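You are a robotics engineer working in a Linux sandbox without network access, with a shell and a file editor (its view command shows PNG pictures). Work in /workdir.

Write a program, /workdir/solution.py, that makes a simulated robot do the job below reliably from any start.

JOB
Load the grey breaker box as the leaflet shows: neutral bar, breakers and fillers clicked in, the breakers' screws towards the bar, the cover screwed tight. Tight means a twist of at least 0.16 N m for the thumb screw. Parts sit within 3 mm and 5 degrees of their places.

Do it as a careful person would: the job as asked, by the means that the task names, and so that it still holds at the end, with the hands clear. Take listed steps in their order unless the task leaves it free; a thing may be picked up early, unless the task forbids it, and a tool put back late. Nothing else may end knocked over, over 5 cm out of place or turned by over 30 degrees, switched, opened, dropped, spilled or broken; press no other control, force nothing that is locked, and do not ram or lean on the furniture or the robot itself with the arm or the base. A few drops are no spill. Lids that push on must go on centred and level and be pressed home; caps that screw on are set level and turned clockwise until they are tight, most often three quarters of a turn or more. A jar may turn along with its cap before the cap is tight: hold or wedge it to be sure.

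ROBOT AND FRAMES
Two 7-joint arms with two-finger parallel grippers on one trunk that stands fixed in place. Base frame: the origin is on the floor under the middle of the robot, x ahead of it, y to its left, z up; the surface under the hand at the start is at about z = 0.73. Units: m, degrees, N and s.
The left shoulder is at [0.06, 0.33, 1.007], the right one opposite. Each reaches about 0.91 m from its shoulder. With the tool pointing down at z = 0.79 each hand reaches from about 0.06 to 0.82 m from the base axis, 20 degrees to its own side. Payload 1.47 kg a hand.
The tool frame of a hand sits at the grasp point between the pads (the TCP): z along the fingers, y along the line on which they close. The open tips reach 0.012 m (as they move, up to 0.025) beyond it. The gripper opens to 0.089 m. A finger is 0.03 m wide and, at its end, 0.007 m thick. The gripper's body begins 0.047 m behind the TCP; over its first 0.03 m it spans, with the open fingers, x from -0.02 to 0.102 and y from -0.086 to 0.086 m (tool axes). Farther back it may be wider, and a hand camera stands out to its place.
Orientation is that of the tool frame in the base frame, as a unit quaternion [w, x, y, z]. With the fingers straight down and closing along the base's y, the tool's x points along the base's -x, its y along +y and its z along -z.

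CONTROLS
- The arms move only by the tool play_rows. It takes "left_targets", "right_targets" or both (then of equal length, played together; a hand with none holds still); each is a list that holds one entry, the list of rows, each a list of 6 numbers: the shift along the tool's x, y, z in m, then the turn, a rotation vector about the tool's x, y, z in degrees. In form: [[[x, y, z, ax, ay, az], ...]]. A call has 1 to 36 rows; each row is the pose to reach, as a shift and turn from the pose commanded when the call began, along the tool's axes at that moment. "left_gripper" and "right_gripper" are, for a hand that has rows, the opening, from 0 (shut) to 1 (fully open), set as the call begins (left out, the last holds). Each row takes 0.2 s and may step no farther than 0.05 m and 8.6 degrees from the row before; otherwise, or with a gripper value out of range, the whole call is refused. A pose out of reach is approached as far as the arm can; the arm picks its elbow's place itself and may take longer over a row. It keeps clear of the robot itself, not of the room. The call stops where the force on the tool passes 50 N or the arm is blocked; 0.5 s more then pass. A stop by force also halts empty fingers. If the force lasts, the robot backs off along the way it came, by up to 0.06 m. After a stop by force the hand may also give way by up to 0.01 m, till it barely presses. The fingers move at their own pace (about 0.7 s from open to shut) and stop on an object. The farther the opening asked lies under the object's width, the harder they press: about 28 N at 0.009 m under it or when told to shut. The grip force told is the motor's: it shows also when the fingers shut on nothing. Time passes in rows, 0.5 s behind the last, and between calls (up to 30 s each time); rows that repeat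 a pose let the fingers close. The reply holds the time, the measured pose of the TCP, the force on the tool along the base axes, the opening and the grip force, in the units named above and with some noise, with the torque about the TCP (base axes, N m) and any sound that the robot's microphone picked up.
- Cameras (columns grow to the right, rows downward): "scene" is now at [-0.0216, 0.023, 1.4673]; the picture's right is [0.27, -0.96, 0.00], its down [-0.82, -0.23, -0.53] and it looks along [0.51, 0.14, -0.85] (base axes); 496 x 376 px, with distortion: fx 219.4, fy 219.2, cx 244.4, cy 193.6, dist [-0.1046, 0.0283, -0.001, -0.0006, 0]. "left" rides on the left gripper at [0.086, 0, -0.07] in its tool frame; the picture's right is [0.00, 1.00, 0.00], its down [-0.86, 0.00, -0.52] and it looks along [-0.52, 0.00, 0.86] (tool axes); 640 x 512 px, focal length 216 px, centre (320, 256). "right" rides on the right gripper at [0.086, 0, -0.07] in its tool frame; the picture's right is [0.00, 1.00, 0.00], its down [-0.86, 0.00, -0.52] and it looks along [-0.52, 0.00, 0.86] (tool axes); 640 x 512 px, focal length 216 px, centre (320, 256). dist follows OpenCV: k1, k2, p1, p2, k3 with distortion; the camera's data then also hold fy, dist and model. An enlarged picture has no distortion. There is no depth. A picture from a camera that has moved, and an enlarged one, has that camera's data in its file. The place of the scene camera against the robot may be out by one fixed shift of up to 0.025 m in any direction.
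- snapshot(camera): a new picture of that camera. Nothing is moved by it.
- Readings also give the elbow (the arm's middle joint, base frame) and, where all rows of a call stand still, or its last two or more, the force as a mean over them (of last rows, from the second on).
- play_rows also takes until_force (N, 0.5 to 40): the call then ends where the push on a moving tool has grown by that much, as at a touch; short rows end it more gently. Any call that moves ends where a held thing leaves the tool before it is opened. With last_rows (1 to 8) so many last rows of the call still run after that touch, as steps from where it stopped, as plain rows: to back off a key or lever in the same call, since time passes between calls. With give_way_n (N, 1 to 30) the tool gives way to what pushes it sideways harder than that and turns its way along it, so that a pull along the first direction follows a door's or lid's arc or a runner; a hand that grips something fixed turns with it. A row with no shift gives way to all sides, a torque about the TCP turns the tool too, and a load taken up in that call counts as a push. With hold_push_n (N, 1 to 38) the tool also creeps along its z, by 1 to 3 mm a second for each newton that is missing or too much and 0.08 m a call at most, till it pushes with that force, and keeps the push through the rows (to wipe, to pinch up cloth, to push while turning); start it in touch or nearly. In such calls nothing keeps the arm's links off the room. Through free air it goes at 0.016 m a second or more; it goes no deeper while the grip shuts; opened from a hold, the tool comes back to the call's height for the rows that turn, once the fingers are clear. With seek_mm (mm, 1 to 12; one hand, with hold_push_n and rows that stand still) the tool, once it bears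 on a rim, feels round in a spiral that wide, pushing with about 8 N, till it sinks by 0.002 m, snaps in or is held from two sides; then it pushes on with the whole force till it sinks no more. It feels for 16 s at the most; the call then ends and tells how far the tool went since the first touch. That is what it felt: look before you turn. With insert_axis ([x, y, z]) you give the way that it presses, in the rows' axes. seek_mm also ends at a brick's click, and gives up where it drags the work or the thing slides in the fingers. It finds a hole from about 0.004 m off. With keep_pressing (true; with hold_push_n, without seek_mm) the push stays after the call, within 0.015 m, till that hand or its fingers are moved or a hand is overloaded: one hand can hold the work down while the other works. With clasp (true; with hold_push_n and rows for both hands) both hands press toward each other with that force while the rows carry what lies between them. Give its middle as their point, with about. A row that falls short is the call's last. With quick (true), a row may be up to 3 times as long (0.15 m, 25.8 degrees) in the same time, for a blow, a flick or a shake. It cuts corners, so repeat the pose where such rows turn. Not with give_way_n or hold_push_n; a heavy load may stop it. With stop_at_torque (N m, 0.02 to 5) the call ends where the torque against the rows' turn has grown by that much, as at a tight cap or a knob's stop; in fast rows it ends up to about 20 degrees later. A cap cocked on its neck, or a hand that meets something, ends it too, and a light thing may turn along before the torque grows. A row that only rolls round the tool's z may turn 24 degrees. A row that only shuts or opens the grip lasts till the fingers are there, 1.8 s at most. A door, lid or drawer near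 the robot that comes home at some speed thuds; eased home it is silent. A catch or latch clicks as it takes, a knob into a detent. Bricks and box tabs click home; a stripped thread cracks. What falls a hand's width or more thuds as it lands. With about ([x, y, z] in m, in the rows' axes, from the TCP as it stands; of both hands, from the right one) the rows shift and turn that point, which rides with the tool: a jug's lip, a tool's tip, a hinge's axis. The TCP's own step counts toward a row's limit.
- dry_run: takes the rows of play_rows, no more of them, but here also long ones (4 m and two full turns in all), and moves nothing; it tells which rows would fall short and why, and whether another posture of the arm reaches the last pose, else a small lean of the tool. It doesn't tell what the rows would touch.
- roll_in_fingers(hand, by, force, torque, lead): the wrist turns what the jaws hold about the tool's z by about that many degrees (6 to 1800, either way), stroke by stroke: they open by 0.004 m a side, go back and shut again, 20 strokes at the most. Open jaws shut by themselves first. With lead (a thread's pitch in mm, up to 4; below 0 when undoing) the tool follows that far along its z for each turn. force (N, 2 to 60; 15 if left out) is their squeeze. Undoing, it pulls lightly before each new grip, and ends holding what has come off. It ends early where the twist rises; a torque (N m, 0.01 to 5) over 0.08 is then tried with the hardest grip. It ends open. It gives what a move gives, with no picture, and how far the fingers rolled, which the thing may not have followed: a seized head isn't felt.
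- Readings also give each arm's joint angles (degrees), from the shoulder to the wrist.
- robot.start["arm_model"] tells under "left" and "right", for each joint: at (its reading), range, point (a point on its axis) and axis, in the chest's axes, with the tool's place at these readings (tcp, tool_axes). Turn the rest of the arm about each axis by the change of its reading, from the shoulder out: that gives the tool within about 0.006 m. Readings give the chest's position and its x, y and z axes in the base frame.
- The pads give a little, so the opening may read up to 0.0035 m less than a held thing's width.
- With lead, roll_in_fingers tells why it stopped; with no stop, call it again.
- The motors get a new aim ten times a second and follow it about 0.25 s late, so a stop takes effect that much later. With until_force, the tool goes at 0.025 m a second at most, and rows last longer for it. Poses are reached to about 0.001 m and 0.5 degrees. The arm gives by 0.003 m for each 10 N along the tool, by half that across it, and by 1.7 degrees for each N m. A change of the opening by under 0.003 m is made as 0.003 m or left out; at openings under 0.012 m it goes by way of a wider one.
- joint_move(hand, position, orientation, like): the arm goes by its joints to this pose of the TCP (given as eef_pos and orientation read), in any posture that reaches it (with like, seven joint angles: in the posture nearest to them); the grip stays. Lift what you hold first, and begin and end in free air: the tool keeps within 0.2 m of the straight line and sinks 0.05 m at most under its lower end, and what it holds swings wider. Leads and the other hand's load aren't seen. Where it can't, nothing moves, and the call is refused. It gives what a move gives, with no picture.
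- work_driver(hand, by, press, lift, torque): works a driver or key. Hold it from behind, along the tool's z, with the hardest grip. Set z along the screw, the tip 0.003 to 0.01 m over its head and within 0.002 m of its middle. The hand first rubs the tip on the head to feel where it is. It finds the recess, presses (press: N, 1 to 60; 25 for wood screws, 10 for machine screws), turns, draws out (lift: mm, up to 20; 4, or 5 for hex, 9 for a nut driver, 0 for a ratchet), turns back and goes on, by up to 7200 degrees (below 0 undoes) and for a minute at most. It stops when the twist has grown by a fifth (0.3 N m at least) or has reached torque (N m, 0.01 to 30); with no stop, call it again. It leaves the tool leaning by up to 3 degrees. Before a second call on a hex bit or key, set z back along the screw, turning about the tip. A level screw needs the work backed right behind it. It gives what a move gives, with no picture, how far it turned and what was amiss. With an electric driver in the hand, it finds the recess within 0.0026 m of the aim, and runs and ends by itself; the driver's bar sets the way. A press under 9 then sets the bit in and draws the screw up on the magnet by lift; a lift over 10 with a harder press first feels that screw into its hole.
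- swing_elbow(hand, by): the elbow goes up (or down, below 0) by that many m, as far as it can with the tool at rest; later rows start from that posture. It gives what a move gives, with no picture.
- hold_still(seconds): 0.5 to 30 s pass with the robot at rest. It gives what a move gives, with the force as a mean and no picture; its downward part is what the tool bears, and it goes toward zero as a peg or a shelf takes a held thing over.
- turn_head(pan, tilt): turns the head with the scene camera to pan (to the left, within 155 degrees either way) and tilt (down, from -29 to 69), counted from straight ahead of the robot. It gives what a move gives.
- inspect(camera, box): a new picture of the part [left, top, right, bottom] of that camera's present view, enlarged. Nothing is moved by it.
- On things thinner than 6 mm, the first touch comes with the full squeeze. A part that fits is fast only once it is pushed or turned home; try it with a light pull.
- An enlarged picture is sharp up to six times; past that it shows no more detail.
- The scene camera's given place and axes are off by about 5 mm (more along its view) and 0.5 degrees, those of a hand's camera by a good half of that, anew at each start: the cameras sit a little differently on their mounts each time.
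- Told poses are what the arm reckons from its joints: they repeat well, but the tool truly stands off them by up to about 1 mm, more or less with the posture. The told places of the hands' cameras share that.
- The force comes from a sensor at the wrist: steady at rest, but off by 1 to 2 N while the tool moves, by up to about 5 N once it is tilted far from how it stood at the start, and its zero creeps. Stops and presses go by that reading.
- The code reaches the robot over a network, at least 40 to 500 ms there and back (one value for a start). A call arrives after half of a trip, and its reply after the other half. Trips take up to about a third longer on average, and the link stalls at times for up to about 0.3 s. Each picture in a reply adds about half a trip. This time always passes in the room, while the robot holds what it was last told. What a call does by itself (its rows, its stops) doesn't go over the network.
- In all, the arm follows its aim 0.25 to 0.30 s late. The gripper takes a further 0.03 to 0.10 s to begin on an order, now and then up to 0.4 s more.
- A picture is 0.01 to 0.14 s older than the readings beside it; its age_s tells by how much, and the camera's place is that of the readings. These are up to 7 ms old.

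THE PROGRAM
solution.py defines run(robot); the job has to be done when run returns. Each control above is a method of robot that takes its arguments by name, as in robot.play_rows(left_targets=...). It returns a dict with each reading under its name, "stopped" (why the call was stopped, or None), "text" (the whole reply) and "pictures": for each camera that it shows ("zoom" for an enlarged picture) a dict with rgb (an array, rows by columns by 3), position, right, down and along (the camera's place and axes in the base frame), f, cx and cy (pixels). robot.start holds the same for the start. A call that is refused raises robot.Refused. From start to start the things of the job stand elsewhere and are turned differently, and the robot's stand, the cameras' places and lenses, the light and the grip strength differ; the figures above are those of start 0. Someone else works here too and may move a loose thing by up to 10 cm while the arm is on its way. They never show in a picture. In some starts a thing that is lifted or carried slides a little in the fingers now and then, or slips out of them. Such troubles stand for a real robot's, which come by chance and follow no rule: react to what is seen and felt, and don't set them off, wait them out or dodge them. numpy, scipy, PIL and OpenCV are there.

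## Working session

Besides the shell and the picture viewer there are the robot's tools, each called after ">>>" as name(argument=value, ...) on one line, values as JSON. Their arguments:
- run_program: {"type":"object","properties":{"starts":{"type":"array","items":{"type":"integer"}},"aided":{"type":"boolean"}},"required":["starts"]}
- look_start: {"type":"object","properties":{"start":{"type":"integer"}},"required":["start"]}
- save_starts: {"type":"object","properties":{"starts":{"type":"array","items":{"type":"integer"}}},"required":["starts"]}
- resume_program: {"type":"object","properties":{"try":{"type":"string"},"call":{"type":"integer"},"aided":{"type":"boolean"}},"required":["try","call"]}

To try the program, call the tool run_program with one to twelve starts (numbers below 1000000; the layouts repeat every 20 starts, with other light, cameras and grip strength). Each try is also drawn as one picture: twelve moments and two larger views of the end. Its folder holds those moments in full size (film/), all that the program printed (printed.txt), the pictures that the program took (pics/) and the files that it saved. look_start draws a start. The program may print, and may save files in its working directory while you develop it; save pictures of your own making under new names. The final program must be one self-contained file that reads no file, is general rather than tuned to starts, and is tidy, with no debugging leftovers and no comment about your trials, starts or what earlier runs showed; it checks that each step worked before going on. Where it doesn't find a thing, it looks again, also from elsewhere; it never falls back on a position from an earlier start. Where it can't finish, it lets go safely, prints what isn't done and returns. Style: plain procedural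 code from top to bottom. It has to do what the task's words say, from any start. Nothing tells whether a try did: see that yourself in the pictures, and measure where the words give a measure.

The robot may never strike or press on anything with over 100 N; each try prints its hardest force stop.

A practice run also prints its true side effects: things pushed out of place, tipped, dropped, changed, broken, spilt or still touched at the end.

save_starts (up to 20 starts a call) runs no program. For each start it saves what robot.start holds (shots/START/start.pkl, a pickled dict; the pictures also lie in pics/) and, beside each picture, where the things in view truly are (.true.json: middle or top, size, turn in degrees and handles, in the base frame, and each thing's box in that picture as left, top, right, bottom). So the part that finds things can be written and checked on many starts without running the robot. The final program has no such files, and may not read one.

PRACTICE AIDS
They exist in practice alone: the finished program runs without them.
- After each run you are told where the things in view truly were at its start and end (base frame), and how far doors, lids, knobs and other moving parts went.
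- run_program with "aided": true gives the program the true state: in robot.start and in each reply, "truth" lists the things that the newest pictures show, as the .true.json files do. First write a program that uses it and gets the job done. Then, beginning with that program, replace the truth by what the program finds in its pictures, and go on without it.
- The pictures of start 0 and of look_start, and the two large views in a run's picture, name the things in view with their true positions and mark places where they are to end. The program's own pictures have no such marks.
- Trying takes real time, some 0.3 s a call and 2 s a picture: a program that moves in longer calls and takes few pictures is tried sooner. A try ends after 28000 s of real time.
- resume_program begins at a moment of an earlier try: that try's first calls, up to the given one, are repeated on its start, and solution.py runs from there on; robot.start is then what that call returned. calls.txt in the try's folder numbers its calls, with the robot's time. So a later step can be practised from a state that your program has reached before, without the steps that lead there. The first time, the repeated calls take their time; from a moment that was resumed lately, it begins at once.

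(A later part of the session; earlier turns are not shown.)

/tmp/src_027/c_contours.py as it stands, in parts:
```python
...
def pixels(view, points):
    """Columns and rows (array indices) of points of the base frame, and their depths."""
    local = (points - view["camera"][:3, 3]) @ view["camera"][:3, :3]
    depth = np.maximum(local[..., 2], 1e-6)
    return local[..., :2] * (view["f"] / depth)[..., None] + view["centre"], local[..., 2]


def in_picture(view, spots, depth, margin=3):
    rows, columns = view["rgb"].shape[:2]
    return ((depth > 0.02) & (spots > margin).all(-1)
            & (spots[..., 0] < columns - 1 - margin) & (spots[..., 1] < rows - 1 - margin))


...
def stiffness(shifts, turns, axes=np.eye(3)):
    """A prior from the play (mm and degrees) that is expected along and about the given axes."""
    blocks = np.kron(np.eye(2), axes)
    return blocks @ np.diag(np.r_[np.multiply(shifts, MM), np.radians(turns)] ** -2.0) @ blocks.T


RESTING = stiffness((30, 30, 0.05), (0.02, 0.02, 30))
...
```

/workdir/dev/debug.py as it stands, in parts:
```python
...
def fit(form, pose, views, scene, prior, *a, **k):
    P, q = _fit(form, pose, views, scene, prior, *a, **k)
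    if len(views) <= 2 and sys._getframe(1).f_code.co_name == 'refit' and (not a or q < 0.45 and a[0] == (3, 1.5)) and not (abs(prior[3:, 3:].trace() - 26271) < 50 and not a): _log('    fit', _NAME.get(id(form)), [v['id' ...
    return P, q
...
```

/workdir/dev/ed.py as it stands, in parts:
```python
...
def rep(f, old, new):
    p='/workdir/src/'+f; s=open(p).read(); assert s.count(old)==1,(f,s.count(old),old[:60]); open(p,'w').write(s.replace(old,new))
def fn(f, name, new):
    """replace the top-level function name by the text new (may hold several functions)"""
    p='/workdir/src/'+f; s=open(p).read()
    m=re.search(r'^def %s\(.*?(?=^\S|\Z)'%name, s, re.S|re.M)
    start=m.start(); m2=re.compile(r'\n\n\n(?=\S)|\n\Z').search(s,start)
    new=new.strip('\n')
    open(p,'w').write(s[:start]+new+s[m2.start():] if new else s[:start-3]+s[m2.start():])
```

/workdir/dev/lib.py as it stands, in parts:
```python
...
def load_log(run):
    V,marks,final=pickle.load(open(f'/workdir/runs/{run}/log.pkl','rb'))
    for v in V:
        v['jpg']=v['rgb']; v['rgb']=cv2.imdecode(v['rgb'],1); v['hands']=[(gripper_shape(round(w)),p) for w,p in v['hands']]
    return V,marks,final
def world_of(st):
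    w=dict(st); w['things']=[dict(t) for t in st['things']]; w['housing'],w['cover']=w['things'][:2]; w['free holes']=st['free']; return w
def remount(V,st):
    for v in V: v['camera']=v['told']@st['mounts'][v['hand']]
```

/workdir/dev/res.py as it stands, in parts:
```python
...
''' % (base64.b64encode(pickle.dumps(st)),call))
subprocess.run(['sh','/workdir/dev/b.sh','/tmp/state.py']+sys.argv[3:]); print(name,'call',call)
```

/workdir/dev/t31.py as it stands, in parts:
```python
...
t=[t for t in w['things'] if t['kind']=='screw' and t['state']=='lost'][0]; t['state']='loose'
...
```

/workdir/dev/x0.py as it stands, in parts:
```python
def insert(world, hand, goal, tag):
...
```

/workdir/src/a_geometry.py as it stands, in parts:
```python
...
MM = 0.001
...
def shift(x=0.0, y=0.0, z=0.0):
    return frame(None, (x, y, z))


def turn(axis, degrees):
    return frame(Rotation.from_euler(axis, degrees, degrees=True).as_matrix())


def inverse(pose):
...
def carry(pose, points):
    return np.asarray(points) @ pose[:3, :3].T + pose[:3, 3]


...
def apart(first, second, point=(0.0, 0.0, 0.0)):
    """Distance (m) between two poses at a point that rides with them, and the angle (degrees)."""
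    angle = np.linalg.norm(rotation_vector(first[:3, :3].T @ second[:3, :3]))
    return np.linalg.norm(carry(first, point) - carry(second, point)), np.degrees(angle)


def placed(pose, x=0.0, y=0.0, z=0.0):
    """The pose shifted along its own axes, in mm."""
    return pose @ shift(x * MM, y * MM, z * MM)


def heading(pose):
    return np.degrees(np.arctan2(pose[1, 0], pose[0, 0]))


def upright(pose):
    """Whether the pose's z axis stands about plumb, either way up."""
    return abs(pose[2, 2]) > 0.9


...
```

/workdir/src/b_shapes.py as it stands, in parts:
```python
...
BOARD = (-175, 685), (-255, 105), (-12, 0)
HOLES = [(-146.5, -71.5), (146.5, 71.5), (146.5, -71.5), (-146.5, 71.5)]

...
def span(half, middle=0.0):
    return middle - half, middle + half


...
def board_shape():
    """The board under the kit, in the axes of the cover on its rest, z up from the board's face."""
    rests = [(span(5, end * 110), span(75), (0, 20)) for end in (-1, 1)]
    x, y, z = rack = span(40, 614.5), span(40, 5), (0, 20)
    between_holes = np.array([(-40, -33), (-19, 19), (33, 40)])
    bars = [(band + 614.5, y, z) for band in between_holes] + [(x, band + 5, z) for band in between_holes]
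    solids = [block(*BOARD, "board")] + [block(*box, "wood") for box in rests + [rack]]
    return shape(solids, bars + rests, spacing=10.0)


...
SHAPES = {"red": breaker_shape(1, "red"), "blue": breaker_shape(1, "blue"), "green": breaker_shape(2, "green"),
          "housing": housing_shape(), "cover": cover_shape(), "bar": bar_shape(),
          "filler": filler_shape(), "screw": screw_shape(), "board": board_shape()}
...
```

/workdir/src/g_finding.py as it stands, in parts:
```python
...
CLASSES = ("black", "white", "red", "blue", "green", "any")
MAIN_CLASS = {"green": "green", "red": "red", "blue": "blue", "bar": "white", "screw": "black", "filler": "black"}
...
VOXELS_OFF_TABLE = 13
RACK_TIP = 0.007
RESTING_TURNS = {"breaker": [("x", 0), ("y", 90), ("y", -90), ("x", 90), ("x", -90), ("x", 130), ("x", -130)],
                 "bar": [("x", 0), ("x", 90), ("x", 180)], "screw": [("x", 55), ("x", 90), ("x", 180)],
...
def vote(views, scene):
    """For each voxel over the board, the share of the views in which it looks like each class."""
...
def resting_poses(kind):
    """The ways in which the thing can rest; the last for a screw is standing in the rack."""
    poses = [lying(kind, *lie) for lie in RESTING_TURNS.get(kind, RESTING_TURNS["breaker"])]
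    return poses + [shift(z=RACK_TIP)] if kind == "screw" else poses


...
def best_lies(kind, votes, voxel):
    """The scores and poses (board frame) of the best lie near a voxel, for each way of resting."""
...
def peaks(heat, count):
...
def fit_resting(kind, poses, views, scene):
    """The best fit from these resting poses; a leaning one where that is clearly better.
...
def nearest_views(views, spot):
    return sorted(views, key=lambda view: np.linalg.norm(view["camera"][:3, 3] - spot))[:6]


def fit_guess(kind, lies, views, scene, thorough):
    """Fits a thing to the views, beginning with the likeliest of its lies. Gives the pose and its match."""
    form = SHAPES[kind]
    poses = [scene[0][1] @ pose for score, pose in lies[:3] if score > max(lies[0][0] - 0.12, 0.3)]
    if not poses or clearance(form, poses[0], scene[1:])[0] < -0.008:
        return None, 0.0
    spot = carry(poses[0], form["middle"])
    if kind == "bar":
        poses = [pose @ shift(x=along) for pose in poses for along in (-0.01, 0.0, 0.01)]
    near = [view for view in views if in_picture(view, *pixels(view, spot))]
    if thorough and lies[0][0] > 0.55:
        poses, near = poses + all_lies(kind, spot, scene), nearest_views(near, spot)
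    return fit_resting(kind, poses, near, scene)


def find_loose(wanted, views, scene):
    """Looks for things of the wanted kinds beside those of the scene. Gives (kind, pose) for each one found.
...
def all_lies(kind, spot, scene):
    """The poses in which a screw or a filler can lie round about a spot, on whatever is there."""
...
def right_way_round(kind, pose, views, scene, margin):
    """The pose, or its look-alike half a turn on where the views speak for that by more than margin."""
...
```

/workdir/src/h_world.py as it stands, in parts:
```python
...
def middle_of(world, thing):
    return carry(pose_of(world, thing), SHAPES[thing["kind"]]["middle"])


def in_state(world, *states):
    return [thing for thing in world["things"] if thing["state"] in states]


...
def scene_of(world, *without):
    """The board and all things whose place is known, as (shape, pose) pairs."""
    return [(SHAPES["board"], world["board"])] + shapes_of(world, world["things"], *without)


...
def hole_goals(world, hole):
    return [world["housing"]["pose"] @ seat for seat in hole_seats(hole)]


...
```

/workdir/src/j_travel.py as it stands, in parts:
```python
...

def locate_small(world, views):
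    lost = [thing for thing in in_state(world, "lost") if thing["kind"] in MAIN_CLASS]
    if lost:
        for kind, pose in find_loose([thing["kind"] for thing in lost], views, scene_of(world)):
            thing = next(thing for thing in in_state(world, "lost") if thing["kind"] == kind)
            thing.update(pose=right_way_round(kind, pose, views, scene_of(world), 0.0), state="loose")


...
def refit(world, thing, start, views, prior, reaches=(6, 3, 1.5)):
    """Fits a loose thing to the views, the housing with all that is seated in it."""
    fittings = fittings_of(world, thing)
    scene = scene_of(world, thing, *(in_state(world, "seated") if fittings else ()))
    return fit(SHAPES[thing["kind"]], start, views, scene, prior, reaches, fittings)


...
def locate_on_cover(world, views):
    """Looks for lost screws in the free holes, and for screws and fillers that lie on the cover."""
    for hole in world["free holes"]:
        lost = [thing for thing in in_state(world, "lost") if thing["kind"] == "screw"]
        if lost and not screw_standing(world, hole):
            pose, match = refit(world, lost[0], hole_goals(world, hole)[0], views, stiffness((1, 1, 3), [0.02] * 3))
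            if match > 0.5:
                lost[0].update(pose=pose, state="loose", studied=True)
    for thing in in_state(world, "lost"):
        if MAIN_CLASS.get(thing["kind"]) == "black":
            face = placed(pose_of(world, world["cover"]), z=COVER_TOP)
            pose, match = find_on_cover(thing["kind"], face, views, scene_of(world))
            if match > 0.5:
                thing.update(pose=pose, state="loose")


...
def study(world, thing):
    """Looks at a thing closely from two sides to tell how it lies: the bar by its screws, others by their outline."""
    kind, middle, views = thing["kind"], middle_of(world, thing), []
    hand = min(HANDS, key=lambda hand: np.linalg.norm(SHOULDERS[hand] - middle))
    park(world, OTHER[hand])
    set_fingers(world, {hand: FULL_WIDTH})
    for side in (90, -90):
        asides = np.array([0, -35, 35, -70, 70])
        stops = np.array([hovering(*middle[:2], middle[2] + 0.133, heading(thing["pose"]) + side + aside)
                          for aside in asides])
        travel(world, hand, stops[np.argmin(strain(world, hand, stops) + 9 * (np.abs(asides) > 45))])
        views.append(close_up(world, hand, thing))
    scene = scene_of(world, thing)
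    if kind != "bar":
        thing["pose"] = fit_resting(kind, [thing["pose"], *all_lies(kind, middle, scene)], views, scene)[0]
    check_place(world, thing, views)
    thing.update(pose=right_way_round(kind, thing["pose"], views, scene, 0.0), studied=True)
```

```bash
cd /workdir; cat src/i_grasps.py; cat dev/lib.py
```

```text
# ---------------------------------------------------------------- ways of holding the things

OPEN_BY = 0.012
CARRY, SEAT, TURN = range(3)
AXES = {"x": np.array([1.0, 0, 0]), "y": np.array([0, 1.0, 0]), "z": np.array([0, 0, 1.0])}


def family(closing, between, approaches, depth, laterals, tilts, cost=0.0, use=CARRY):
    """Grasps that close along an axis between two faces (mm), with the fingertips at depth along the approach.

    laterals are places along the third axis, tilts are turns about the closing axis.
    use tells what they are good for: to carry the thing, also to seat it, or also to screw it in.
    """
    found = []
    for name in approaches.split():
        approach = AXES[name[1]] * (1 if name[0] == "+" else -1)
        across = np.abs(np.cross(approach, AXES[closing]))
        width = (between[1] - between[0]) * MM
        for lateral, tilt, side in itertools.product(laterals, np.radians(tilts), (1, -1)):
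            tip = AXES[closing] * np.mean(between) + across * lateral + approach * (depth - 15 * abs(np.sin(tilt)))
            y, z = side * AXES[closing], approach * np.cos(tilt) + across * np.sin(tilt)
            pose = frame(np.c_[np.cross(y, z), y, z], tip * MM - z * tip_depth(width))
            found.append((pose, width, cost + abs(tilt), use))
    return found


def breaker_grasps(half):
    depth = half - 3 if half < 20 else 6
    return (family("y", span(22), "-z", -48.5, (-6, 6), (0,), use=SEAT)
            + family("y", span(22), "-z", -48.5, (-6, 6), (-20, 20))
            + family("y", span(37.5), "+x -x", depth, (15, 24), (-30, -15, 0, 15, 30))
            + family("y", span(22), "+x -x", depth, (63,), (0, -20), 1.5)
            + family("z", (0, 63.2), "+x -x", depth, (-17,), (0, 20), 1.0)
            + family("z", (0, 45), "+x -x", depth, (40,), (0, -20), 2.0)
            + family("x", span(half), "-z", -38, (-10, 10), (-20, 0, 20), 0.5)
            + family("x", span(half), "+y -y", -15, (16, 28), (0, 25), 0.5))


@functools.cache
def grasps(name):
    """The tool's poses in the thing's frame, the widths, the costs and what they are good for."""
    if name in BREAKERS:
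        found = breaker_grasps(25.1 if name == "green" else 12.4)
    elif name == "bar":
        found = (family("y", span(5), "-z", -5, (-12, 0, 12), (0,), use=SEAT)
                 + family("z", (0, 17), "+y -y", 3.5, (-36, -20, 20, 36), (-30, -15, 0, 15, 30))
                 + family("y", span(5), "+z", 14, (-36, 36), (-30, 0, 30), 0.5)
                 + family("y", span(5), "-z", -4, (-36, 36), (-30, 0, 30), 0.5))
    elif name == "filler":
        found = (family("y", span(13.9), "-z", -19.5, (0,), (0,), use=SEAT)
                 + family("y", span(13.9), "-z", -19.5, (0,), (-25, 25))
                 + family("x", span(7), "-z", -13, (0,), (-25, 0, 25), 0.5)
                 + family("y", span(26.9), "+x -x", 7, (-1, 6), (-20, 0, 20), 1.0)
                 + family("y", span(26.9), "+z", 12, (0,), (-30, 0, 30), 1.0)
                 + family("x", span(12.2), "+y -y", -10, (-1,), (0, 30), 1.0))
    elif name == "screw":
        head = "y", span(11.45)
        found = (family(*head, "-z", -14.5, (0,), (0,), use=TURN) + family(*head, "-z", -8, (0,), (-27, 27), 4.0, SEAT)
                 + family(*head, "+x -x", 9.4, (18.7,), (-20,))
                 + family(*head, "+z", 23, (7,), (30,)) + family(*head, "+z", 23, (-7,), (-30,)))
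        found = [(turn("z", yaw) @ pose, *rest) for pose, *rest in found for yaw in range(0, 180, 30)]
    elif name == "housing":
        found = [grasp for wall in ((-85, -81.5), (81.5, 85))
                 for grasp in family("y", wall, "-z", -44, (0,), (-20, 0, 20))]
    elif name == "cover":
        found = family("y", (SLOT_Y + 23, 89), "-z", -1.2, (0,), (0,))
    else:
        found = family("y", span(25), "-z", -11, (-149, 149), range(-40, 41, 10))
    return tuple(np.array(column) for column in zip(*found))


def opened(width):
    return min(width + OPEN_BY, FULL_WIDTH)


def gripper_gaps(poses, widths, scene, limit=0.012):
    """The clearance of the gripper at each pose, at the opening given for it."""
    sizes, gaps = np.round(np.asarray(widths) / MM).astype(int), np.zeros(len(poses))
    for size in np.unique(sizes):
        gaps[sizes == size] = clearance(gripper_shape(int(size)), poses[sizes == size], scene, limit)
    return gaps


def crowding(gaps, least, ample=0.010):
    return np.where(gaps < least, np.inf, 3 * np.clip((ample - gaps) / (ample - least), 0, 1) ** 2)


def strain(world, hand, poses):
    """What it costs to have the tool at these poses; infinite where it cannot go."""
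    stretch, roll = wrist_state(hand, poses)
    cost = 15 * np.maximum(stretch - 0.56, 0) + np.maximum(np.abs(roll) - 100, 0) / 35
    for barred in world["barred"][hand]:
        near = np.linalg.norm(poses[..., :3, 3] - barred[:3, 3], axis=-1) < 0.04
        alike = (poses[..., :3, :3] * barred[:3, :3]).sum((-1, -2)) > 2.93
        cost = np.where(near & alike, np.inf, cost)
    return np.where((stretch > 0.645) | (np.abs(roll) > 168), np.inf, cost)


def backed_off(poses):
    """Where the tool waits and looks before it goes in for a grasp."""
    return poses @ shift(z=-0.105)


def working_costs(world, hand, poses, widths, fixed, loose, extra=()):
    """The costs of closing or opening the fingers at these poses, with the ways in and out."""
    cost = np.where(poses[:, 2, 2] > -0.72, np.inf, 2 * (1 + poses[:, 2, 2]))
    cost += np.max([strain(world, hand, place) for place in (poses, backed_off(poses), shift(z=0.085) @ poses,
                                                             *(poses @ step for step in extra))], 0)
    wide = np.minimum(widths + OPEN_BY, FULL_WIDTH)
    checks = [(poses, widths), (poses, wide), *((poses @ step, wide) for step in extra)]
    checks += [(poses @ shift(z=-back), wide) for back in (0.02, 0.05)]
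    checks += [(shift(z=up) @ poses, wide) for up in (0.02, 0.05)]
    gaps = np.full(len(poses), 0.012)
    for places, openings in checks:
        live = np.isfinite(cost) & (gaps >= 0.003)
        gaps[live] = np.min([gaps[live], gripper_gaps(places[live], openings[live], fixed) + 0.0022,
                             gripper_gaps(places[live], openings[live], loose)], 0)
    return cost + crowding(gaps, 0.003)


def meeting_poses(world, hand, own, others):
    """Poses of a thing in the air at which both hands lean in alike, one with its own grasp, one with the others."""
    middle, between = unit(own[:3, 2] + others[:, :3, 2]), unit(own[:3, 2] - others[:, :3, 2])
    wanted = np.c_[(0.0, 0.0, -1.0), (0.0, -SIDE[hand], 0.0), (-SIDE[hand], 0.0, 0.0)]
    axes = wanted @ np.stack([middle, between, np.cross(middle, between)], 1)
    poses = np.tile(np.eye(4), (len(others), 1, 1))
    poses[:, :3, :3] = axes
    poses[:, :3, 3] = world["meeting"] - np.einsum("nij,nj->ni", axes, (own[:3, 3] + others[:, :3, 3]) / 2)
    return poses


def meeting_costs(world, hand, own, width, table):
    """The costs of a handover between a hand with its own grasp and the other hand with each grasp."""
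    others, widths, costs, _ = table
    cosines = others[:, :3, 2] @ own[:3, 2]
    poses = meeting_poses(world, hand, own, others)
    cost = np.where(np.abs(cosines) > 0.72, np.inf, 2.0 + costs + np.abs(cosines))
    cost += strain(world, hand, poses @ own) + strain(world, OTHER[hand], poses @ others)
    live = np.isfinite(cost)
    gaps = gripper_gaps(others[live], np.minimum(widths[live] + OPEN_BY, FULL_WIDTH),
                        [(gripper_shape(round(opened(width) / MM)), own)], 0.016)
    cost[live] += crowding(gaps, 0.005, 0.016)
    return cost


def table_for(thing):
    """The thing's grasps; if it is held, the grip as it is comes last."""
    table = grasps(thing["kind"])
    if thing["state"] not in HANDS:
        return table
    last = thing["grip"], thing["width"], 0.0, thing["use"]
    return tuple(np.concatenate([column, [entry]]) for column, entry in zip(table, last))


def cheapest(costs, count):
    return [index for index in np.argsort(costs)[:count] if np.isfinite(costs[index])]


def twists(poses, *angles):
    """The tool's steps that turn a screw clockwise about its axis, for each of its grasps."""
    return [inverse(poses) @ turn("z", -angle) @ poses for angle in angles]


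def plan(world, thing, goals, use, ignored=()):
    """The cheapest way to bring a thing to one of the goals, by up to two handovers.

    Gives the cost, the (hand, grasp) pairs in their order and the goal.
    """
    table = poses, widths, costs, uses = table_for(thing)
    fixed, loose = fixtures(world, thing), shapes_of(world, small_loose(world), thing, *ignored)
    usable, screw = np.flatnonzero(uses >= use), thing["kind"] == "screw"
    strokes = twists(np.tile(poses[usable], (len(goals), 1, 1)), 50, -50) if screw and use > CARRY else []
    begin, end, chosen = {}, {}, {}
    for hand in HANDS:
        begin[hand], end[hand] = np.full((2, len(poses)), np.inf)
        if thing["state"] == hand:
            begin[hand][-1] = 0.0
        elif thing["state"] == "loose":
            undoing = twists(poses, -60) if in_hole(thing) and use < TURN else []
            begin[hand] = costs + working_costs(world, hand, thing["pose"] @ poses, widths, fixed, loose, undoing)
        there = (np.array(goals)[:, None] @ poses[usable]).reshape(-1, 4, 4)
        each = working_costs(world, hand, there, np.tile(widths[usable], len(goals)), fixed, loose, strokes)
        each = each.reshape(len(goals), -1) + 0.02 * np.arange(len(goals))[:, None]
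        chosen[hand] = np.zeros(len(poses), int)
        end[hand][usable], chosen[hand][usable] = each.min(0), each.argmin(0)
    options = [(begin[hand][k] + end[hand][k], [(hand, k)]) for hand in HANDS
               for k in cheapest(begin[hand] + end[hand], 1)]
    passable = thing["kind"] in MAIN_CLASS and not screw and not (options and thing["state"] in HANDS)
    for hand in HANDS if passable else ():
        firsts, lasts = cheapest(begin[hand], 16), cheapest(end[hand], 6)
        rows = {k: meeting_costs(world, hand, poses[k], widths[k], table) for k in firsts + lasts if firsts}
        for first in firsts:
            so_far = begin[hand][first] + rows[first]
            options += [((so_far + end[OTHER[hand]])[k], [(hand, first), (OTHER[hand], k)])
                        for k in cheapest(so_far + end[OTHER[hand]], 1)]
            options += [((so_far + rows[last])[k] + end[hand][last], [(hand, first), (OTHER[hand], k), (hand, last)])
                        for last in lasts for k in cheapest(so_far + rows[last], 1)]
    if not options:
        return np.inf, [], None
    cost, steps = min(options, key=lambda option: option[0])
    return cost, steps, goals[chosen[steps[-1][0]][steps[-1][1]]]


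def free_places(world, thing, lies, reserved=(), count=5):
    """Poses in which the thing can be set down, in one of the given lies; the handiest first."""
    form, board = SHAPES[thing["kind"]], world["board"]
    spots = [(x, y, 0.0) for x in np.arange(-0.12, 0.64, 0.015) for y in np.arange(-0.20, 0.05, 0.015)]
    if thing["kind"] in MAIN_CLASS:
        spots += [(x, y, -0.012) for x in (-0.26, 0.77) for y in np.arange(-0.19, 0.05, 0.03)]
    spots = carry(board, spots)
    poses = np.array([[shift(*spot) @ lie for lie in lies] for spot in spots])
    scene = fixtures(world, thing)[1:] + shapes_of(world, small_loose(world), thing) + list(reserved)
    gaps = clearance(form, poses, scene, 0.035).reshape(poses.shape[:2])
    hovers = np.array([shift(*spot) @ shift(z=0.06) @ DOWN for spot in spots])
    stretch = np.max([wrist_state(hand, hovers)[0] for hand in HANDS], 0)
    cost = 100 * (0.035 - gaps.mean(1)) + 12 * np.maximum(stretch - 0.5, 0)
    cost[gaps.max(1) < 0.010] = np.inf
    places = []
    for _ in range(count):
        for best in cheapest(cost, 1):
            places += list(poses[best][gaps[best] >= max(0.010, gaps[best].max() - 0.012)])
            cost[np.linalg.norm(spots - spots[best], axis=1) < 0.05] = np.inf
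    return places
import glob, pickle, json, time, sys
for _f in sorted(glob.glob('/workdir/src/[a-y]_*.py')): exec(compile(open(_f).read(), _f, 'exec'))
from PIL import Image, ImageDraw
np.set_printoptions(precision=4,suppress=True,linewidth=200)
_G={}
def oldview(p,mount=np.eye(4)):
    R=np.c_[p['right'],p['down'],p['along']]; u,s,v=np.linalg.svd(R); told=frame(u@v,p['position'])
    hands=[]
    for o in HANDS:
        w=round(p[o+'_w'],3)
        if w not in _G: _G[w]=gripper_shape(round(w*1000))
        hands.append((_G[w],frame(p[o+'_pose'][1],p[o+'_pose'][0])))
    return dict(rgb=p['rgb'],told=told,camera=told@mount,f=p['f'],centre=np.array([p['cx'],p['cy']])-0.5,blurred={},hands=hands,hand=p['hand'],tag=p['tag'])
def draw(view,scene,sc=1,reach=0.003,found=True):
    I=Image.fromarray(view['rgb']); I=I.resize((int(I.width*sc),int(I.height*sc)),Image.BICUBIC); d=ImageDraw.Draw(I)
    for i,(form,pose) in enumerate(scene):
        f=probe(form,pose,view,scene[:i]+scene[i+1:],reach)
        if not f: continue
        uv=(pixels(view,f['points'])[0]+0.5)*sc
        fl=np.maximum(0.35*MM,0.55*f['pixel'])
        m=(np.sqrt(f['strengths'])*np.exp(-0.5*(f['offsets']/(1.6*fl[:,None]))**2)).max(1)
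        for (u,v),k in zip(uv,m): d.ellipse([u-1,v-1,u+1,v+1],fill=(0,255,0) if k>0.5 else (255,0,255))
    return I
def tile(ims,cols,out='/workdir/pics/m.png'):
    w=max(i.width for i in ims);h=max(i.height for i in ims)
    W=Image.new('RGB',(w*cols,h*((len(ims)+cols-1)//cols)))
    for k,i in enumerate(ims): W.paste(i,((k%cols)*w,(k//cols)*h))
    W.save(out)
def truth(i):
    T={}
    for c in ['scene','left','right']:
        for t in json.load(open(f'/workdir/shots/{i%20}/pics/000_{c}.true.json'))['things']: T[(t['name'],tuple(t['centre']))]=t
    return list(T.values())
def upright_t(t): return shift(*t['centre'][:2],t['foot_top_z'][0])@turn('z',t['yaw'])
def show(T): return f"{T[:3,3]*1000} rpy {Rotation.from_matrix(T[:3,:3]).as_euler('xyz',degrees=True).round(2)}"
def edge_stats(form,pose,views,scene,reach=0.004,minn=8):
    """offsets of each model edge, by least squares over the views"""
    G={}
    for v in views:
        f=probe(form,pose,v,scene,reach)
        if not f: continue
        mer=f['strengths']*np.exp(-0.5*(f['offsets']/reach)**2); k=mer.argmax(1); r=np.arange(len(k))
        P=carry(inverse(pose),f['points']); N=f['normals']@pose[:3,:3]
        idx=[np.linalg.norm(form['samples'][:,0]-p,axis=1).argmin() for p in P]
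        for j,p,n,o,m in zip(idx,P,N,f['offsets'][r,k],mer[r,k]):
            if m<0.3: continue
            t=form['samples'][j,1]; a=abs(t).argmax()
            if abs(t[a])<0.999: continue
            key=tuple('*' if b==a else round(p[b]*1000,1) for b in range(3))
            G.setdefault(key,[]).append(np.r_[n,o])
    for key,A in sorted(G.items(),key=lambda kv:str(kv[0])):
        A=np.array(A)
        if len(A)<minn: continue
        w=np.ones(len(A)); x=np.zeros(3)
        for _ in range(10):
            H=A[:,:3].T@(A[:,:3]*w[:,None])+0.02*np.eye(3); x=np.linalg.solve(H,A[:,:3].T@(w*A[:,3])); w=1/(1+((A[:,3]-A[:,:3]@x)/0.0003)**2)
        sd=0.3*np.sqrt(np.diag(np.linalg.inv(H)))
        print('  ',[float(k) if k!='*' else k for k in key],len(A),' '.join(f"{'xyz'[b]}={key[b]+x[b]*1000:.2f}({sd[b]:.1f})" for b in range(3) if key[b]!='*'))
def mk(t,r): return frame(Rotation.from_rotvec(np.radians(r)).as_matrix(),np.array(t)/1000)
M15={'left':mk([-1.3,1.66,2.1],[-.09,.075,.015]),'right':mk([-1.54,2.27,3.67],[.134,-.242,.064])}
def crop(view,P,half,scene=(),size=400,gamma=0.75):
    uv,d=pixels(view,np.asarray(P)); w=half*view['f']/d; sc=size/2/w
    A=np.array([[sc,0,size/2-sc*uv[0]],[0,sc,size/2-sc*uv[1]]])
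    im=cv2.warpAffine(view['rgb'],A,(size,size),flags=cv2.INTER_CUBIC)
    I=Image.fromarray((255*(im/255.)**gamma).astype(np.uint8)); dr=ImageDraw.Draw(I)
    scene=list(scene)
    for i,(form,pose) in enumerate(scene):
        f=probe(form,pose,view,scene[:i]+scene[i+1:],0.003)
        if not f: continue
        q=pixels(view,f['points'])[0]*sc+A[:,2]
        fl=np.maximum(0.35*MM,0.55*f['pixel'])
        m=(np.sqrt(f['strengths'])*np.exp(-0.5*(f['offsets']/(1.6*fl[:,None]))**2)).max(1)
        for (u,v),k in zip(q,m): dr.ellipse([u-1,v-1,u+1,v+1],fill=(0,255,0) if k>0.5 else (255,0,255))
    return I
def old_lying(form,x,y,yaw,side,z=0.742):
    R=turn('z',yaw)@turn('x' if form is SHAPES['bar'] else 'y',90*side); c=carry(R,form['corners']); m=carry(R,form['middle'])
    return shift(x-m[0],y-m[1],z-c[:,2].min())@R
def best_lying(form,x,y,vs):
    res=[]
    for side in (1,-1):
        for yaw in range(0,360,15):
            P,q=fit(form,lying(form,x,y,yaw,side),vs[:3],[],RESTING,(8,4)); res.append((q,P))
    P=max(res,key=lambda r:r[0])[1]
    return fit(form,P,vs,[],RESTING)

def load_views(path):
    V=pickle.load(open(path,'rb'))
    for v in V: v['hands']=[(gripper_shape(round(w)),p) for w,p in v['hands']]
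    return V
def named(T,n): return [t for t in T if t['name']==n]
NAMES={'red':'twenty amp breaker','blue':'fifteen amp breaker','green':'double breaker','bar':'neutral bar','filler':'filler plate','screw':'thumb screw','housing':'breaker housing','cover':'breaker cover'}
KIT=['bar','green']+['red','blue']*3+['screw']*4+['filler']*2
def err(kind,pose,T):
    m=carry(pose,SHAPES[kind]['middle']); t=min(named(T,NAMES[kind]),key=lambda t:np.linalg.norm(t['centre']-m))
    return ((m-t['centre'])*1000).round(1),t['tilt'],round(np.degrees(np.arccos(np.clip(pose[2,2],-1,1)))),t['yaw']
def offline_world(s):
    M,F=pickle.load(open(f'/workdir/runs/013_start{s}/found.pkl','rb'))
    w={'things':[new_thing(k,p) for k,p in F],'barred':{h:[] for h in HANDS}}
    w['housing'],w['cover']=w['things'][:2]; B=w['board']=shift(z=-.014)@F[1][1]
    far=carry(inverse(B)@F[0][1],SHAPES['housing']['corners'])[:,1].max()
    w['leaflet']=B@shift(y=max(.12,far),z=-.012)@turn('x',-27); w['meeting']=np.array([.40,.03,.93])
    return w
def load_log(run):
    V,marks,final=pickle.load(open(f'/workdir/runs/{run}/log.pkl','rb'))
    for v in V:
        v['jpg']=v['rgb']; v['rgb']=cv2.imdecode(v['rgb'],1); v['hands']=[(gripper_shape(round(w)),p) for w,p in v['hands']]
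    return V,marks,final
def world_of(st):
    w=dict(st); w['things']=[dict(t) for t in st['things']]; w['housing'],w['cover']=w['things'][:2]; w['free holes']=st['free']; return w
def remount(V,st):
    for v in V: v['camera']=v['told']@st['mounts'][v['hand']]
```

```bash
cd /workdir; cat > dev/t35.py <<'E'
from lib import *
r=sys.argv[1]
V,marks,final=load_log(r); st=marks[0][2]; w=world_of(st); views=[v for v in V if v['call']<=marks[0][1]]; remount(views,st)
small=[t for t in w['things'] if t['kind'] in MAIN_CLASS]
scene=scene_of(w,*small)
votes=vote(views,scene); kind='bar'
heat = votes[CLASSES.index(MAIN_CLASS[kind])] * votes[5] ** 3
heat = gaussian_filter(heat, 1.2) - gaussian_filter(heat, (6, 6, 1.2))
heat[:, :VOXELS_OFF_TABLE] = 0
G=sorted((best_lies(kind, votes, voxel) for voxel in peaks(heat, 7)),key=lambda l:-l[0][0])
form=SHAPES[kind]
for lies in G[:2]:
    for s,p in lies:
        P=scene[0][1]@p
        print('%.2f'%s,np.round(carry(P,form['middle'])*1000),np.round(P[2,:3],2),round(heading(P)))
        near=[v for v in views if in_picture(v,*pixels(v,carry(P,form['middle'])))]
        for flip in (0,1):
          for dx in (-.01,0,.01):
            Q=shift(*carry(P,form['middle']))@turn('z',180*flip)@shift(*-carry(P,form['middle']))@P@shift(x=dx)
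            q,m=fit(form,Q,near,scene,RESTING)
            print('    ',flip,dx,'%.2f'%m,np.round(carry(q,form['middle'])*1000),round(heading(q)))
E
cd dev; python t35.py 021_start58; grep -i "neutral" ../runs/021_start58/*.txt | head -5
```

```text
0.95 [399. 323. 751.] [0. 0. 1.] 20
     0 -0.01 0.22 [389. 316. 751.] 24
     0 0 0.23 [400. 321. 751.] 23
     0 0.01 0.19 [408. 324. 751.] 24
     1 -0.01 0.20 [408. 324. 751.] -156
     1 0 0.22 [400. 321. 751.] -157
     1 0.01 0.22 [389. 316. 751.] -156
0.94 [399. 323. 751.] [ 0.  0. -1.] -160
     0 -0.01 0.32 [402. 322. 751.] -156
     0 0 0.33 [402. 322. 751.] -156
     0 0.01 0.27 [385. 314. 751.] -156
     1 -0.01 0.27 [385. 314. 751.] 24
     1 0 0.33 [402. 322. 751.] 24
     1 0.01 0.32 [402. 322. 751.] 24
0.82 [395. 323. 747.] [0. 1. 0.] -160
     0 -0.01 0.80 [399. 323. 747.] -156
     0 0 0.80 [399. 323. 747.] -156
     0 0.01 0.66 [388. 318. 747.] -156
     1 -0.01 0.64 [389. 317. 747.] 24
     1 0 0.76 [399. 321. 747.] 24
     1 0.01 0.76 [399. 321. 747.] 24
0.95 [399. 323. 751.] [0. 0. 1.] 20
     0 -0.01 0.22 [389. 316. 751.] 24
     0 0 0.23 [400. 321. 751.] 23
     0 0.01 0.19 [408. 324. 751.] 24
     1 -0.01 0.20 [408. 324. 751.] -156
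     1 0 0.22 [400. 321. 751.] -157
     1 0.01 0.22 [389. 316. 751.] -156
0.94 [399. 323. 751.] [ 0.  0. -1.] -160
     0 -0.01 0.32 [402. 322. 751.] -156
     0 0 0.33 [402. 322. 751.] -156
     0 0.01 0.27 [385. 314. 751.] -156
     1 -0.01 0.27 [385. 314. 751.] 24
     1 0 0.33 [402. 322. 751.] 24
     1 0.01 0.32 [402. 322. 751.] 24
0.82 [395. 323. 747.] [0. 1. 0.] -160
     0 -0.01 0.80 [399. 323. 747.] -156
     0 0 0.80 [399. 323. 747.] -156
     0 0.01 0.66 [388. 318. 747.] -156
     1 -0.01 0.64 [389. 317. 747.] 24
     1 0 0.76 [399. 321. 747.] 24
     1 0.01 0.76 [399. 321. 747.] 24
../runs/021_start58/printed.txt:Stopped: no way is found to bring the bar to its place. Not done: neutral bar, green breaker in slot 1, red breaker in slot 3, blue breaker in slot 4, red breaker in slot 5, red breaker in slot 7, blue breaker in slot 8, blue breaker in slot 9, cover, thumb screw 1, thumb screw 2, thumb screw 3, thumb screw 4, filler in slot 6, filler in slot 10.
```

```bash
cd /workdir; cat > dev/t36.py <<'E'
from lib import *
from multiprocessing import Pool
def one(r):
    V,marks,final=load_log(r); st=marks[0][2]; w=world_of(st); views=[v for v in V if v['call']<=marks[0][1]]; remount(views,st)
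    small=[t for t in w['things'] if t['kind'] in MAIN_CLASS]
    scene=scene_of(w,*small); out=[]
    for x in (-26,26):
        for y in (-26,26):
            seat=placed(w['board'],614.5+x,5+y,RACK_TIP/MM)
            near=nearest_views([v for v in views if in_picture(v,*pixels(v,seat[:3,3]))],seat[:3,3])
            p,m=fit(SHAPES['screw'],seat,near,scene,RESTING,(6,3,1.5))
            d=(inverse(seat)@p)[:3,3]*1000
            k=min(np.linalg.norm(middle_of(w,t)-carry(p,SHAPES['screw']['middle'])) for t in small if t['kind']=='screw' and t['state']=='loose')
            out.append('%.2f(%.1f %.1f|%.0f)'%(m,d[0],d[1],k*1000))
    return r,*out
if __name__=='__main__':
    for x in Pool(2).imap(one,[r.split('/')[-1] for r in sorted(glob.glob('/workdir/runs/02[17]_start*'))]): print(*x)
E
cd dev; time python t36.py; sed -n 1,200p ../src/c_contours.py | grep -n "^def \|^[A-Z_]* =" 
```

```text
021_start50 0.95(0.8 -0.1|0) 0.95(0.8 -0.0|0) 0.98(0.9 -0.1|0) 0.97(0.8 -0.0|0)
021_start51 0.95(0.7 0.3|0) 0.95(0.7 0.4|0) 0.97(0.8 0.3|0) 0.96(0.8 0.5|0)
021_start52 0.94(0.2 -0.3|0) 0.94(0.2 -0.4|0) 0.97(0.1 -0.3|0) 0.97(0.1 -0.3|0)
021_start53 0.91(0.9 -0.1|0) 0.95(0.9 0.1|0) 0.94(1.0 0.0|0) 0.95(1.0 0.1|0)
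021_start54 0.79(1.0 -1.1|0) 0.76(1.3 -1.2|0) 0.97(1.1 -1.2|0) 0.95(1.0 -1.1|0)
021_start55 0.95(0.3 -0.4|0) 0.94(0.4 -0.4|0) 0.97(0.2 -0.4|0) 0.96(0.4 -0.3|0)
021_start56 0.93(1.0 0.2|0) 0.93(1.0 0.1|0) 0.92(1.1 0.3|0) 0.92(1.0 0.3|0)
021_start57 0.95(0.4 0.2|0) 0.96(0.3 0.3|0) 0.96(0.4 0.3|0) 0.95(0.3 0.3|0)
021_start58 0.97(0.3 0.5|0) 0.97(0.4 0.6|0) 0.98(0.4 0.6|0) 0.99(0.3 0.7|0)
021_start59 0.95(1.2 -0.2|0) 0.92(1.2 -0.1|0) 0.95(1.3 -0.1|0) 0.96(1.3 -0.0|0)
027_start60 0.91(0.1 0.1|0) 0.92(0.3 0.3|0) 0.95(0.2 0.1|0) 0.95(0.3 0.2|0)
027_start61 0.96(0.1 0.3|0) 0.96(0.0 0.5|0) 0.95(0.1 0.5|0) 0.96(0.1 0.5|0)
027_start62 0.93(0.5 0.4|0) 0.93(0.5 0.5|0) 0.89(0.5 0.5|0) 0.94(0.5 0.6|0)
027_start63 0.89(0.7 0.6|0) 0.93(0.6 0.8|0) 0.94(0.8 0.7|0) 0.94(0.6 0.8|0)
027_start64 0.92(0.4 -0.1|0) 0.94(0.4 -0.1|0) 0.97(0.3 0.1|0) 0.96(0.3 0.1|0)
027_start65 0.94(0.4 0.4|0) 0.92(0.3 0.5|0) 0.95(0.3 0.4|0) 0.96(0.3 0.5|0)
027_start66 0.91(-0.1 0.9|0) 0.90(-0.2 0.9|0) 0.97(-0.0 0.9|0) 0.96(-0.2 1.0|0)
027_start67 0.95(1.0 0.0|0) 0.97(1.0 0.1|0) 0.98(1.0 -0.0|0) 0.97(1.0 0.0|0)
027_start68 0.93(-0.5 0.0|0) 0.97(-0.4 0.1|0) 0.98(-0.5 0.1|0) 0.97(-0.5 0.2|0)
027_start69 0.94(0.5 -0.6|0) 0.94(0.5 -0.6|0) 0.96(0.5 -0.7|0) 0.95(0.6 -0.7|0)
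5:CHROMA_WEIGHT = np.array([1.0, 1.6, 1.6])
6:STEPS = np.arange(-14, 15)
9:def colour_features(rgb):
14:def pixels(view, points):
21:def in_picture(view, spots, depth, margin=3):
27:def first_hits(scene, origin, directions):
55:def outline(form, pose, view, scene):
84:def probe(form, pose, view, scene, reach):
113:def settle(probes, levers, prior, pull, reach):
135:def motion_levers(found, pivot):
139:def stiffness(shifts, turns, axes=np.eye(3)):
145:RESTING = stiffness((30, 30, 0.05), (0.02, 0.02, 30))
146:ABOUT_RESTING = stiffness((30, 30, 0.7), (0.15, 0.15, 30))
149:def fit(form, pose, views, scene, prior, reaches=(6, 3, 1.5), fittings=()):
170:def fit_mounts(scene, free, views, reaches=(9, 6, 4, 2.5, 1.5)):
real	0m3.797s
user	0m6.226s
sys	0m0.832s
```

```bash
cd /workdir; cat > dev/e1.py <<'E'
import sys; sys.path.insert(0,'/workdir/dev')
from ed import *
rep('g_finding.py','max(lies[0][0] - 0.12, 0.3)]','max(lies[0][0] - (0.4 if kind == "bar" else 0.15), 0.3)]')
rep('g_finding.py','RACK_TIP = 0.007\n','')
rep('b_shapes.py','HOLES = [','RACK = (614.5, 5)\nRACK_TIP = 7.0\nHOLES = [')
rep('g_finding.py','shift(z=RACK_TIP)]','shift(z=RACK_TIP * MM)]')
rep('b_shapes.py','span(40, 614.5), span(40, 5), (0, 20)','span(40, RACK[0]), span(40, RACK[1]), (0, 20)')
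rep('b_shapes.py','[(band + 614.5, y, z) for band in between_holes] + [(x, band + 5, z) for band in between_holes]','[box for band in between_holes for box in ((band + RACK[0], y, z), (x, band + RACK[1], z))]')
fn('h_world.py','screw_standing','''def screw_at(world, place):
    """The loose screw that stands at this place, if any."""
    return next((thing for thing in in_state(world, "loose")
                 if thing["kind"] == "screw" and apart(thing["pose"], place)[0] < 0.008), None)


def screw_standing(world, hole):
    return screw_at(world, hole_goals(world, hole)[0])
''')
fn('j_travel.py','locate_small','''def locate_standing(world, views, places, prior):
    """Looks for lost screws at places where they can stand upright."""
    for place in places:
        lost = [thing for thing in in_state(world, "lost") if thing["kind"] == "screw"]
        near = nearest_views(views, place[:3, 3])
        if lost and not screw_at(world, place):
            pose, match = refit(world, lost[0], place, near, prior)
            if match > 0.6 and apart(pose, place)[0] < 0.005:
                lost[0].update(pose=pose, state="loose", studied=True)


def locate_small(world, views):
    rack = [placed(world["board"], RACK[0] + x, RACK[1] + y, RACK_TIP) for x in (-26, 26) for y in (-26, 26)]
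    locate_standing(world, views, rack, RESTING)
    lost = [thing for thing in in_state(world, "lost") if thing["kind"] in MAIN_CLASS]
    if lost:
        for kind, pose in find_loose([thing["kind"] for thing in lost], views, scene_of(world)):
            thing = next(thing for thing in in_state(world, "lost") if thing["kind"] == kind)
            thing.update(pose=right_way_round(kind, pose, views, scene_of(world), 0.0), state="loose")
''')
rep('j_travel.py','''    for hole in world["free holes"]:
        lost = [thing for thing in in_state(world, "lost") if thing["kind"] == "screw"]
        if lost and not screw_standing(world, hole):
            pose, match = refit(world, lost[0], hole_goals(world, hole)[0], views, stiffness((1, 1, 3), [0.02] * 3))
            if match > 0.5:
                lost[0].update(pose=pose, state="loose", studied=True)
''','''    locate_standing(world, views, [hole_goals(world, hole)[0] for hole in world["free holes"]],
                    stiffness((1, 1, 3), [0.02] * 3))
''')
fn('g_finding.py','nearest_views','''def nearest_views(views, spot, count=6):
    showing = [view for view in views if in_picture(view, *pixels(view, spot))]
    return sorted(showing, key=lambda view: np.linalg.norm(view["camera"][:3, 3] - spot))[:count]
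''')
rep('g_finding.py','''    near = [view for view in views if in_picture(view, *pixels(view, spot))]
    if thorough and lies[0][0] > 0.55:
        poses, near = poses + all_lies(kind, spot, scene), nearest_views(near, spot)
    return fit_resting(kind, poses, near, scene)''','''    if thorough and lies[0][0] > 0.55:
        return fit_resting(kind, poses + all_lies(kind, spot, scene), nearest_views(views, spot), scene)
    return fit_resting(kind, poses, nearest_views(views, spot, len(views)), scene)''')
rep('j_travel.py','''    if kind != "bar":
        thing["pose"] = fit_resting(kind, [thing["pose"], *all_lies(kind, middle, scene)], views, scene)[0]
''','''    ground = shift(*middle[:2], carry(thing["pose"], SHAPES[kind]["corners"])[:, 2].min())
    lies = ([ground @ turn("z", heading(thing["pose"])) @ lie for lie in resting_poses(kind)] if kind == "bar"
            else all_lies(kind, middle, scene))
    thing["pose"] = fit_resting(kind, [thing["pose"], *lies], views, scene)[0]
''')
E
python dev/e1.py; cat dev/ed.py; sed -n 1,95p src/a_geometry.py; sed -n 145,170p src/c_contours.py
```

```text
import re
def rep(f, old, new):
    p='/workdir/src/'+f; s=open(p).read(); assert s.count(old)==1,(f,s.count(old),old[:60]); open(p,'w').write(s.replace(old,new))
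def fn(f, name, new):
    """replace the top-level function name by the text new (may hold several functions)"""
    p='/workdir/src/'+f; s=open(p).read()
    m=re.search(r'^def %s\(.*?(?=^\S|\Z)'%name, s, re.S|re.M)
    start=m.start(); m2=re.compile(r'\n\n\n(?=\S)|\n\Z').search(s,start)
    new=new.strip('\n')
    open(p,'w').write(s[:start]+new+s[m2.start():] if new else s[:start-3]+s[m2.start():])
import contextlib
import functools
import itertools

import cv2
import numpy as np
from scipy.linalg import block_diag
from scipy.ndimage import gaussian_filter
from scipy.spatial import ConvexHull
from scipy.spatial.transform import Rotation

MM = 0.001
TABLE_Z = 0.730
BOARD_Z = 0.742
HANDS = ("left", "right")
OTHER = {"left": "right", "right": "left"}
SIDE = {"left": 1.0, "right": -1.0}
BREAKERS = ("green", "red", "blue")


class Mishap(Exception):
    """A step did not go as planned."""


# ---------------------------------------------------------------- poses (4 x 4 matrices)

def frame(axes=None, origin=(0.0, 0.0, 0.0)):
    pose = np.eye(4)
    if axes is not None:
        pose[:3, :3] = axes
    pose[:3, 3] = origin
    return pose


def shift(x=0.0, y=0.0, z=0.0):
    return frame(None, (x, y, z))


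def turn(axis, degrees):
    return frame(Rotation.from_euler(axis, degrees, degrees=True).as_matrix())


def inverse(pose):
    axes = np.swapaxes(pose[..., :3, :3], -1, -2)
    result = np.zeros_like(pose)
    result[..., :3, :3] = axes
    result[..., :3, 3] = -np.einsum("...ij,...j->...i", axes, pose[..., :3, 3])
    result[..., 3, 3] = 1.0
    return result


def carry(pose, points):
    return np.asarray(points) @ pose[:3, :3].T + pose[:3, 3]


def unit(vectors):
    return vectors / np.maximum(np.linalg.norm(vectors, axis=-1, keepdims=True), 1e-12)


def rotation_vector(axes):
    return Rotation.from_matrix(axes).as_rotvec()


def nudged(pose, step, pivot):
    """The pose shifted by step[:3] and turned by the rotation vector step[3:] about pivot."""
    axes = Rotation.from_rotvec(step[3:]).as_matrix()
    return frame(axes, pivot + step[:3] - axes @ pivot) @ pose


def step_between(pose, goal, point):
    """The step that nudges the pose onto the goal, about a point that rides with it."""
    return np.r_[carry(goal, point) - carry(pose, point), rotation_vector(goal[:3, :3] @ pose[:3, :3].T)]


def apart(first, second, point=(0.0, 0.0, 0.0)):
    """Distance (m) between two poses at a point that rides with them, and the angle (degrees)."""
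    angle = np.linalg.norm(rotation_vector(first[:3, :3].T @ second[:3, :3]))
    return np.linalg.norm(carry(first, point) - carry(second, point)), np.degrees(angle)


def placed(pose, x=0.0, y=0.0, z=0.0):
    """The pose shifted along its own axes, in mm."""
    return pose @ shift(x * MM, y * MM, z * MM)


def heading(pose):
    return np.degrees(np.arctan2(pose[1, 0], pose[0, 0]))


def upright(pose):
    """Whether the pose's z axis stands about plumb, either way up."""
    return abs(pose[2, 2]) > 0.9


DOWN = frame(np.diag([-1.0, 1.0, -1.0]))
RESTING = stiffness((30, 30, 0.05), (0.02, 0.02, 30))
ABOUT_RESTING = stiffness((30, 30, 0.7), (0.15, 0.15, 30))


def fit(form, pose, views, scene, prior, reaches=(6, 3, 1.5), fittings=()):
    """Refines a pose. Gives it with the share of the outline that is matched (0 if out of sight).

    fittings are the (shape, pose) pairs that ride on the thing, in its own frame.
    """
    start, matched = pose, np.zeros(1)
    if form is SHAPES["screw"] and upright(pose):
        prior = prior + stiffness([np.inf] * 3, (np.inf, np.inf, 0.01), pose[:3, :3])
    for reach in np.multiply(reaches, MM):
        parts = [(form, pose)] + [(part, pose @ seat) for part, seat in fittings]
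        probes = [found for index, part in enumerate(parts) for view in views
                  if (found := probe(*part, view, parts[:index] + parts[index + 1:] + scene, reach))]
        if sum(len(found["points"]) for found in probes) < 12:
            return start, 0.0
        pivot = carry(pose, form["middle"])
        step, matched = settle(probes, np.vstack([motion_levers(found, pivot) for found in probes]),
                               prior, step_between(pose, start, form["middle"]), reach)
        pose = nudged(pose, step, pivot)
    return pose, float(matched.mean())


def fit_mounts(scene, free, views, reaches=(9, 6, 4, 2.5, 1.5)):
```

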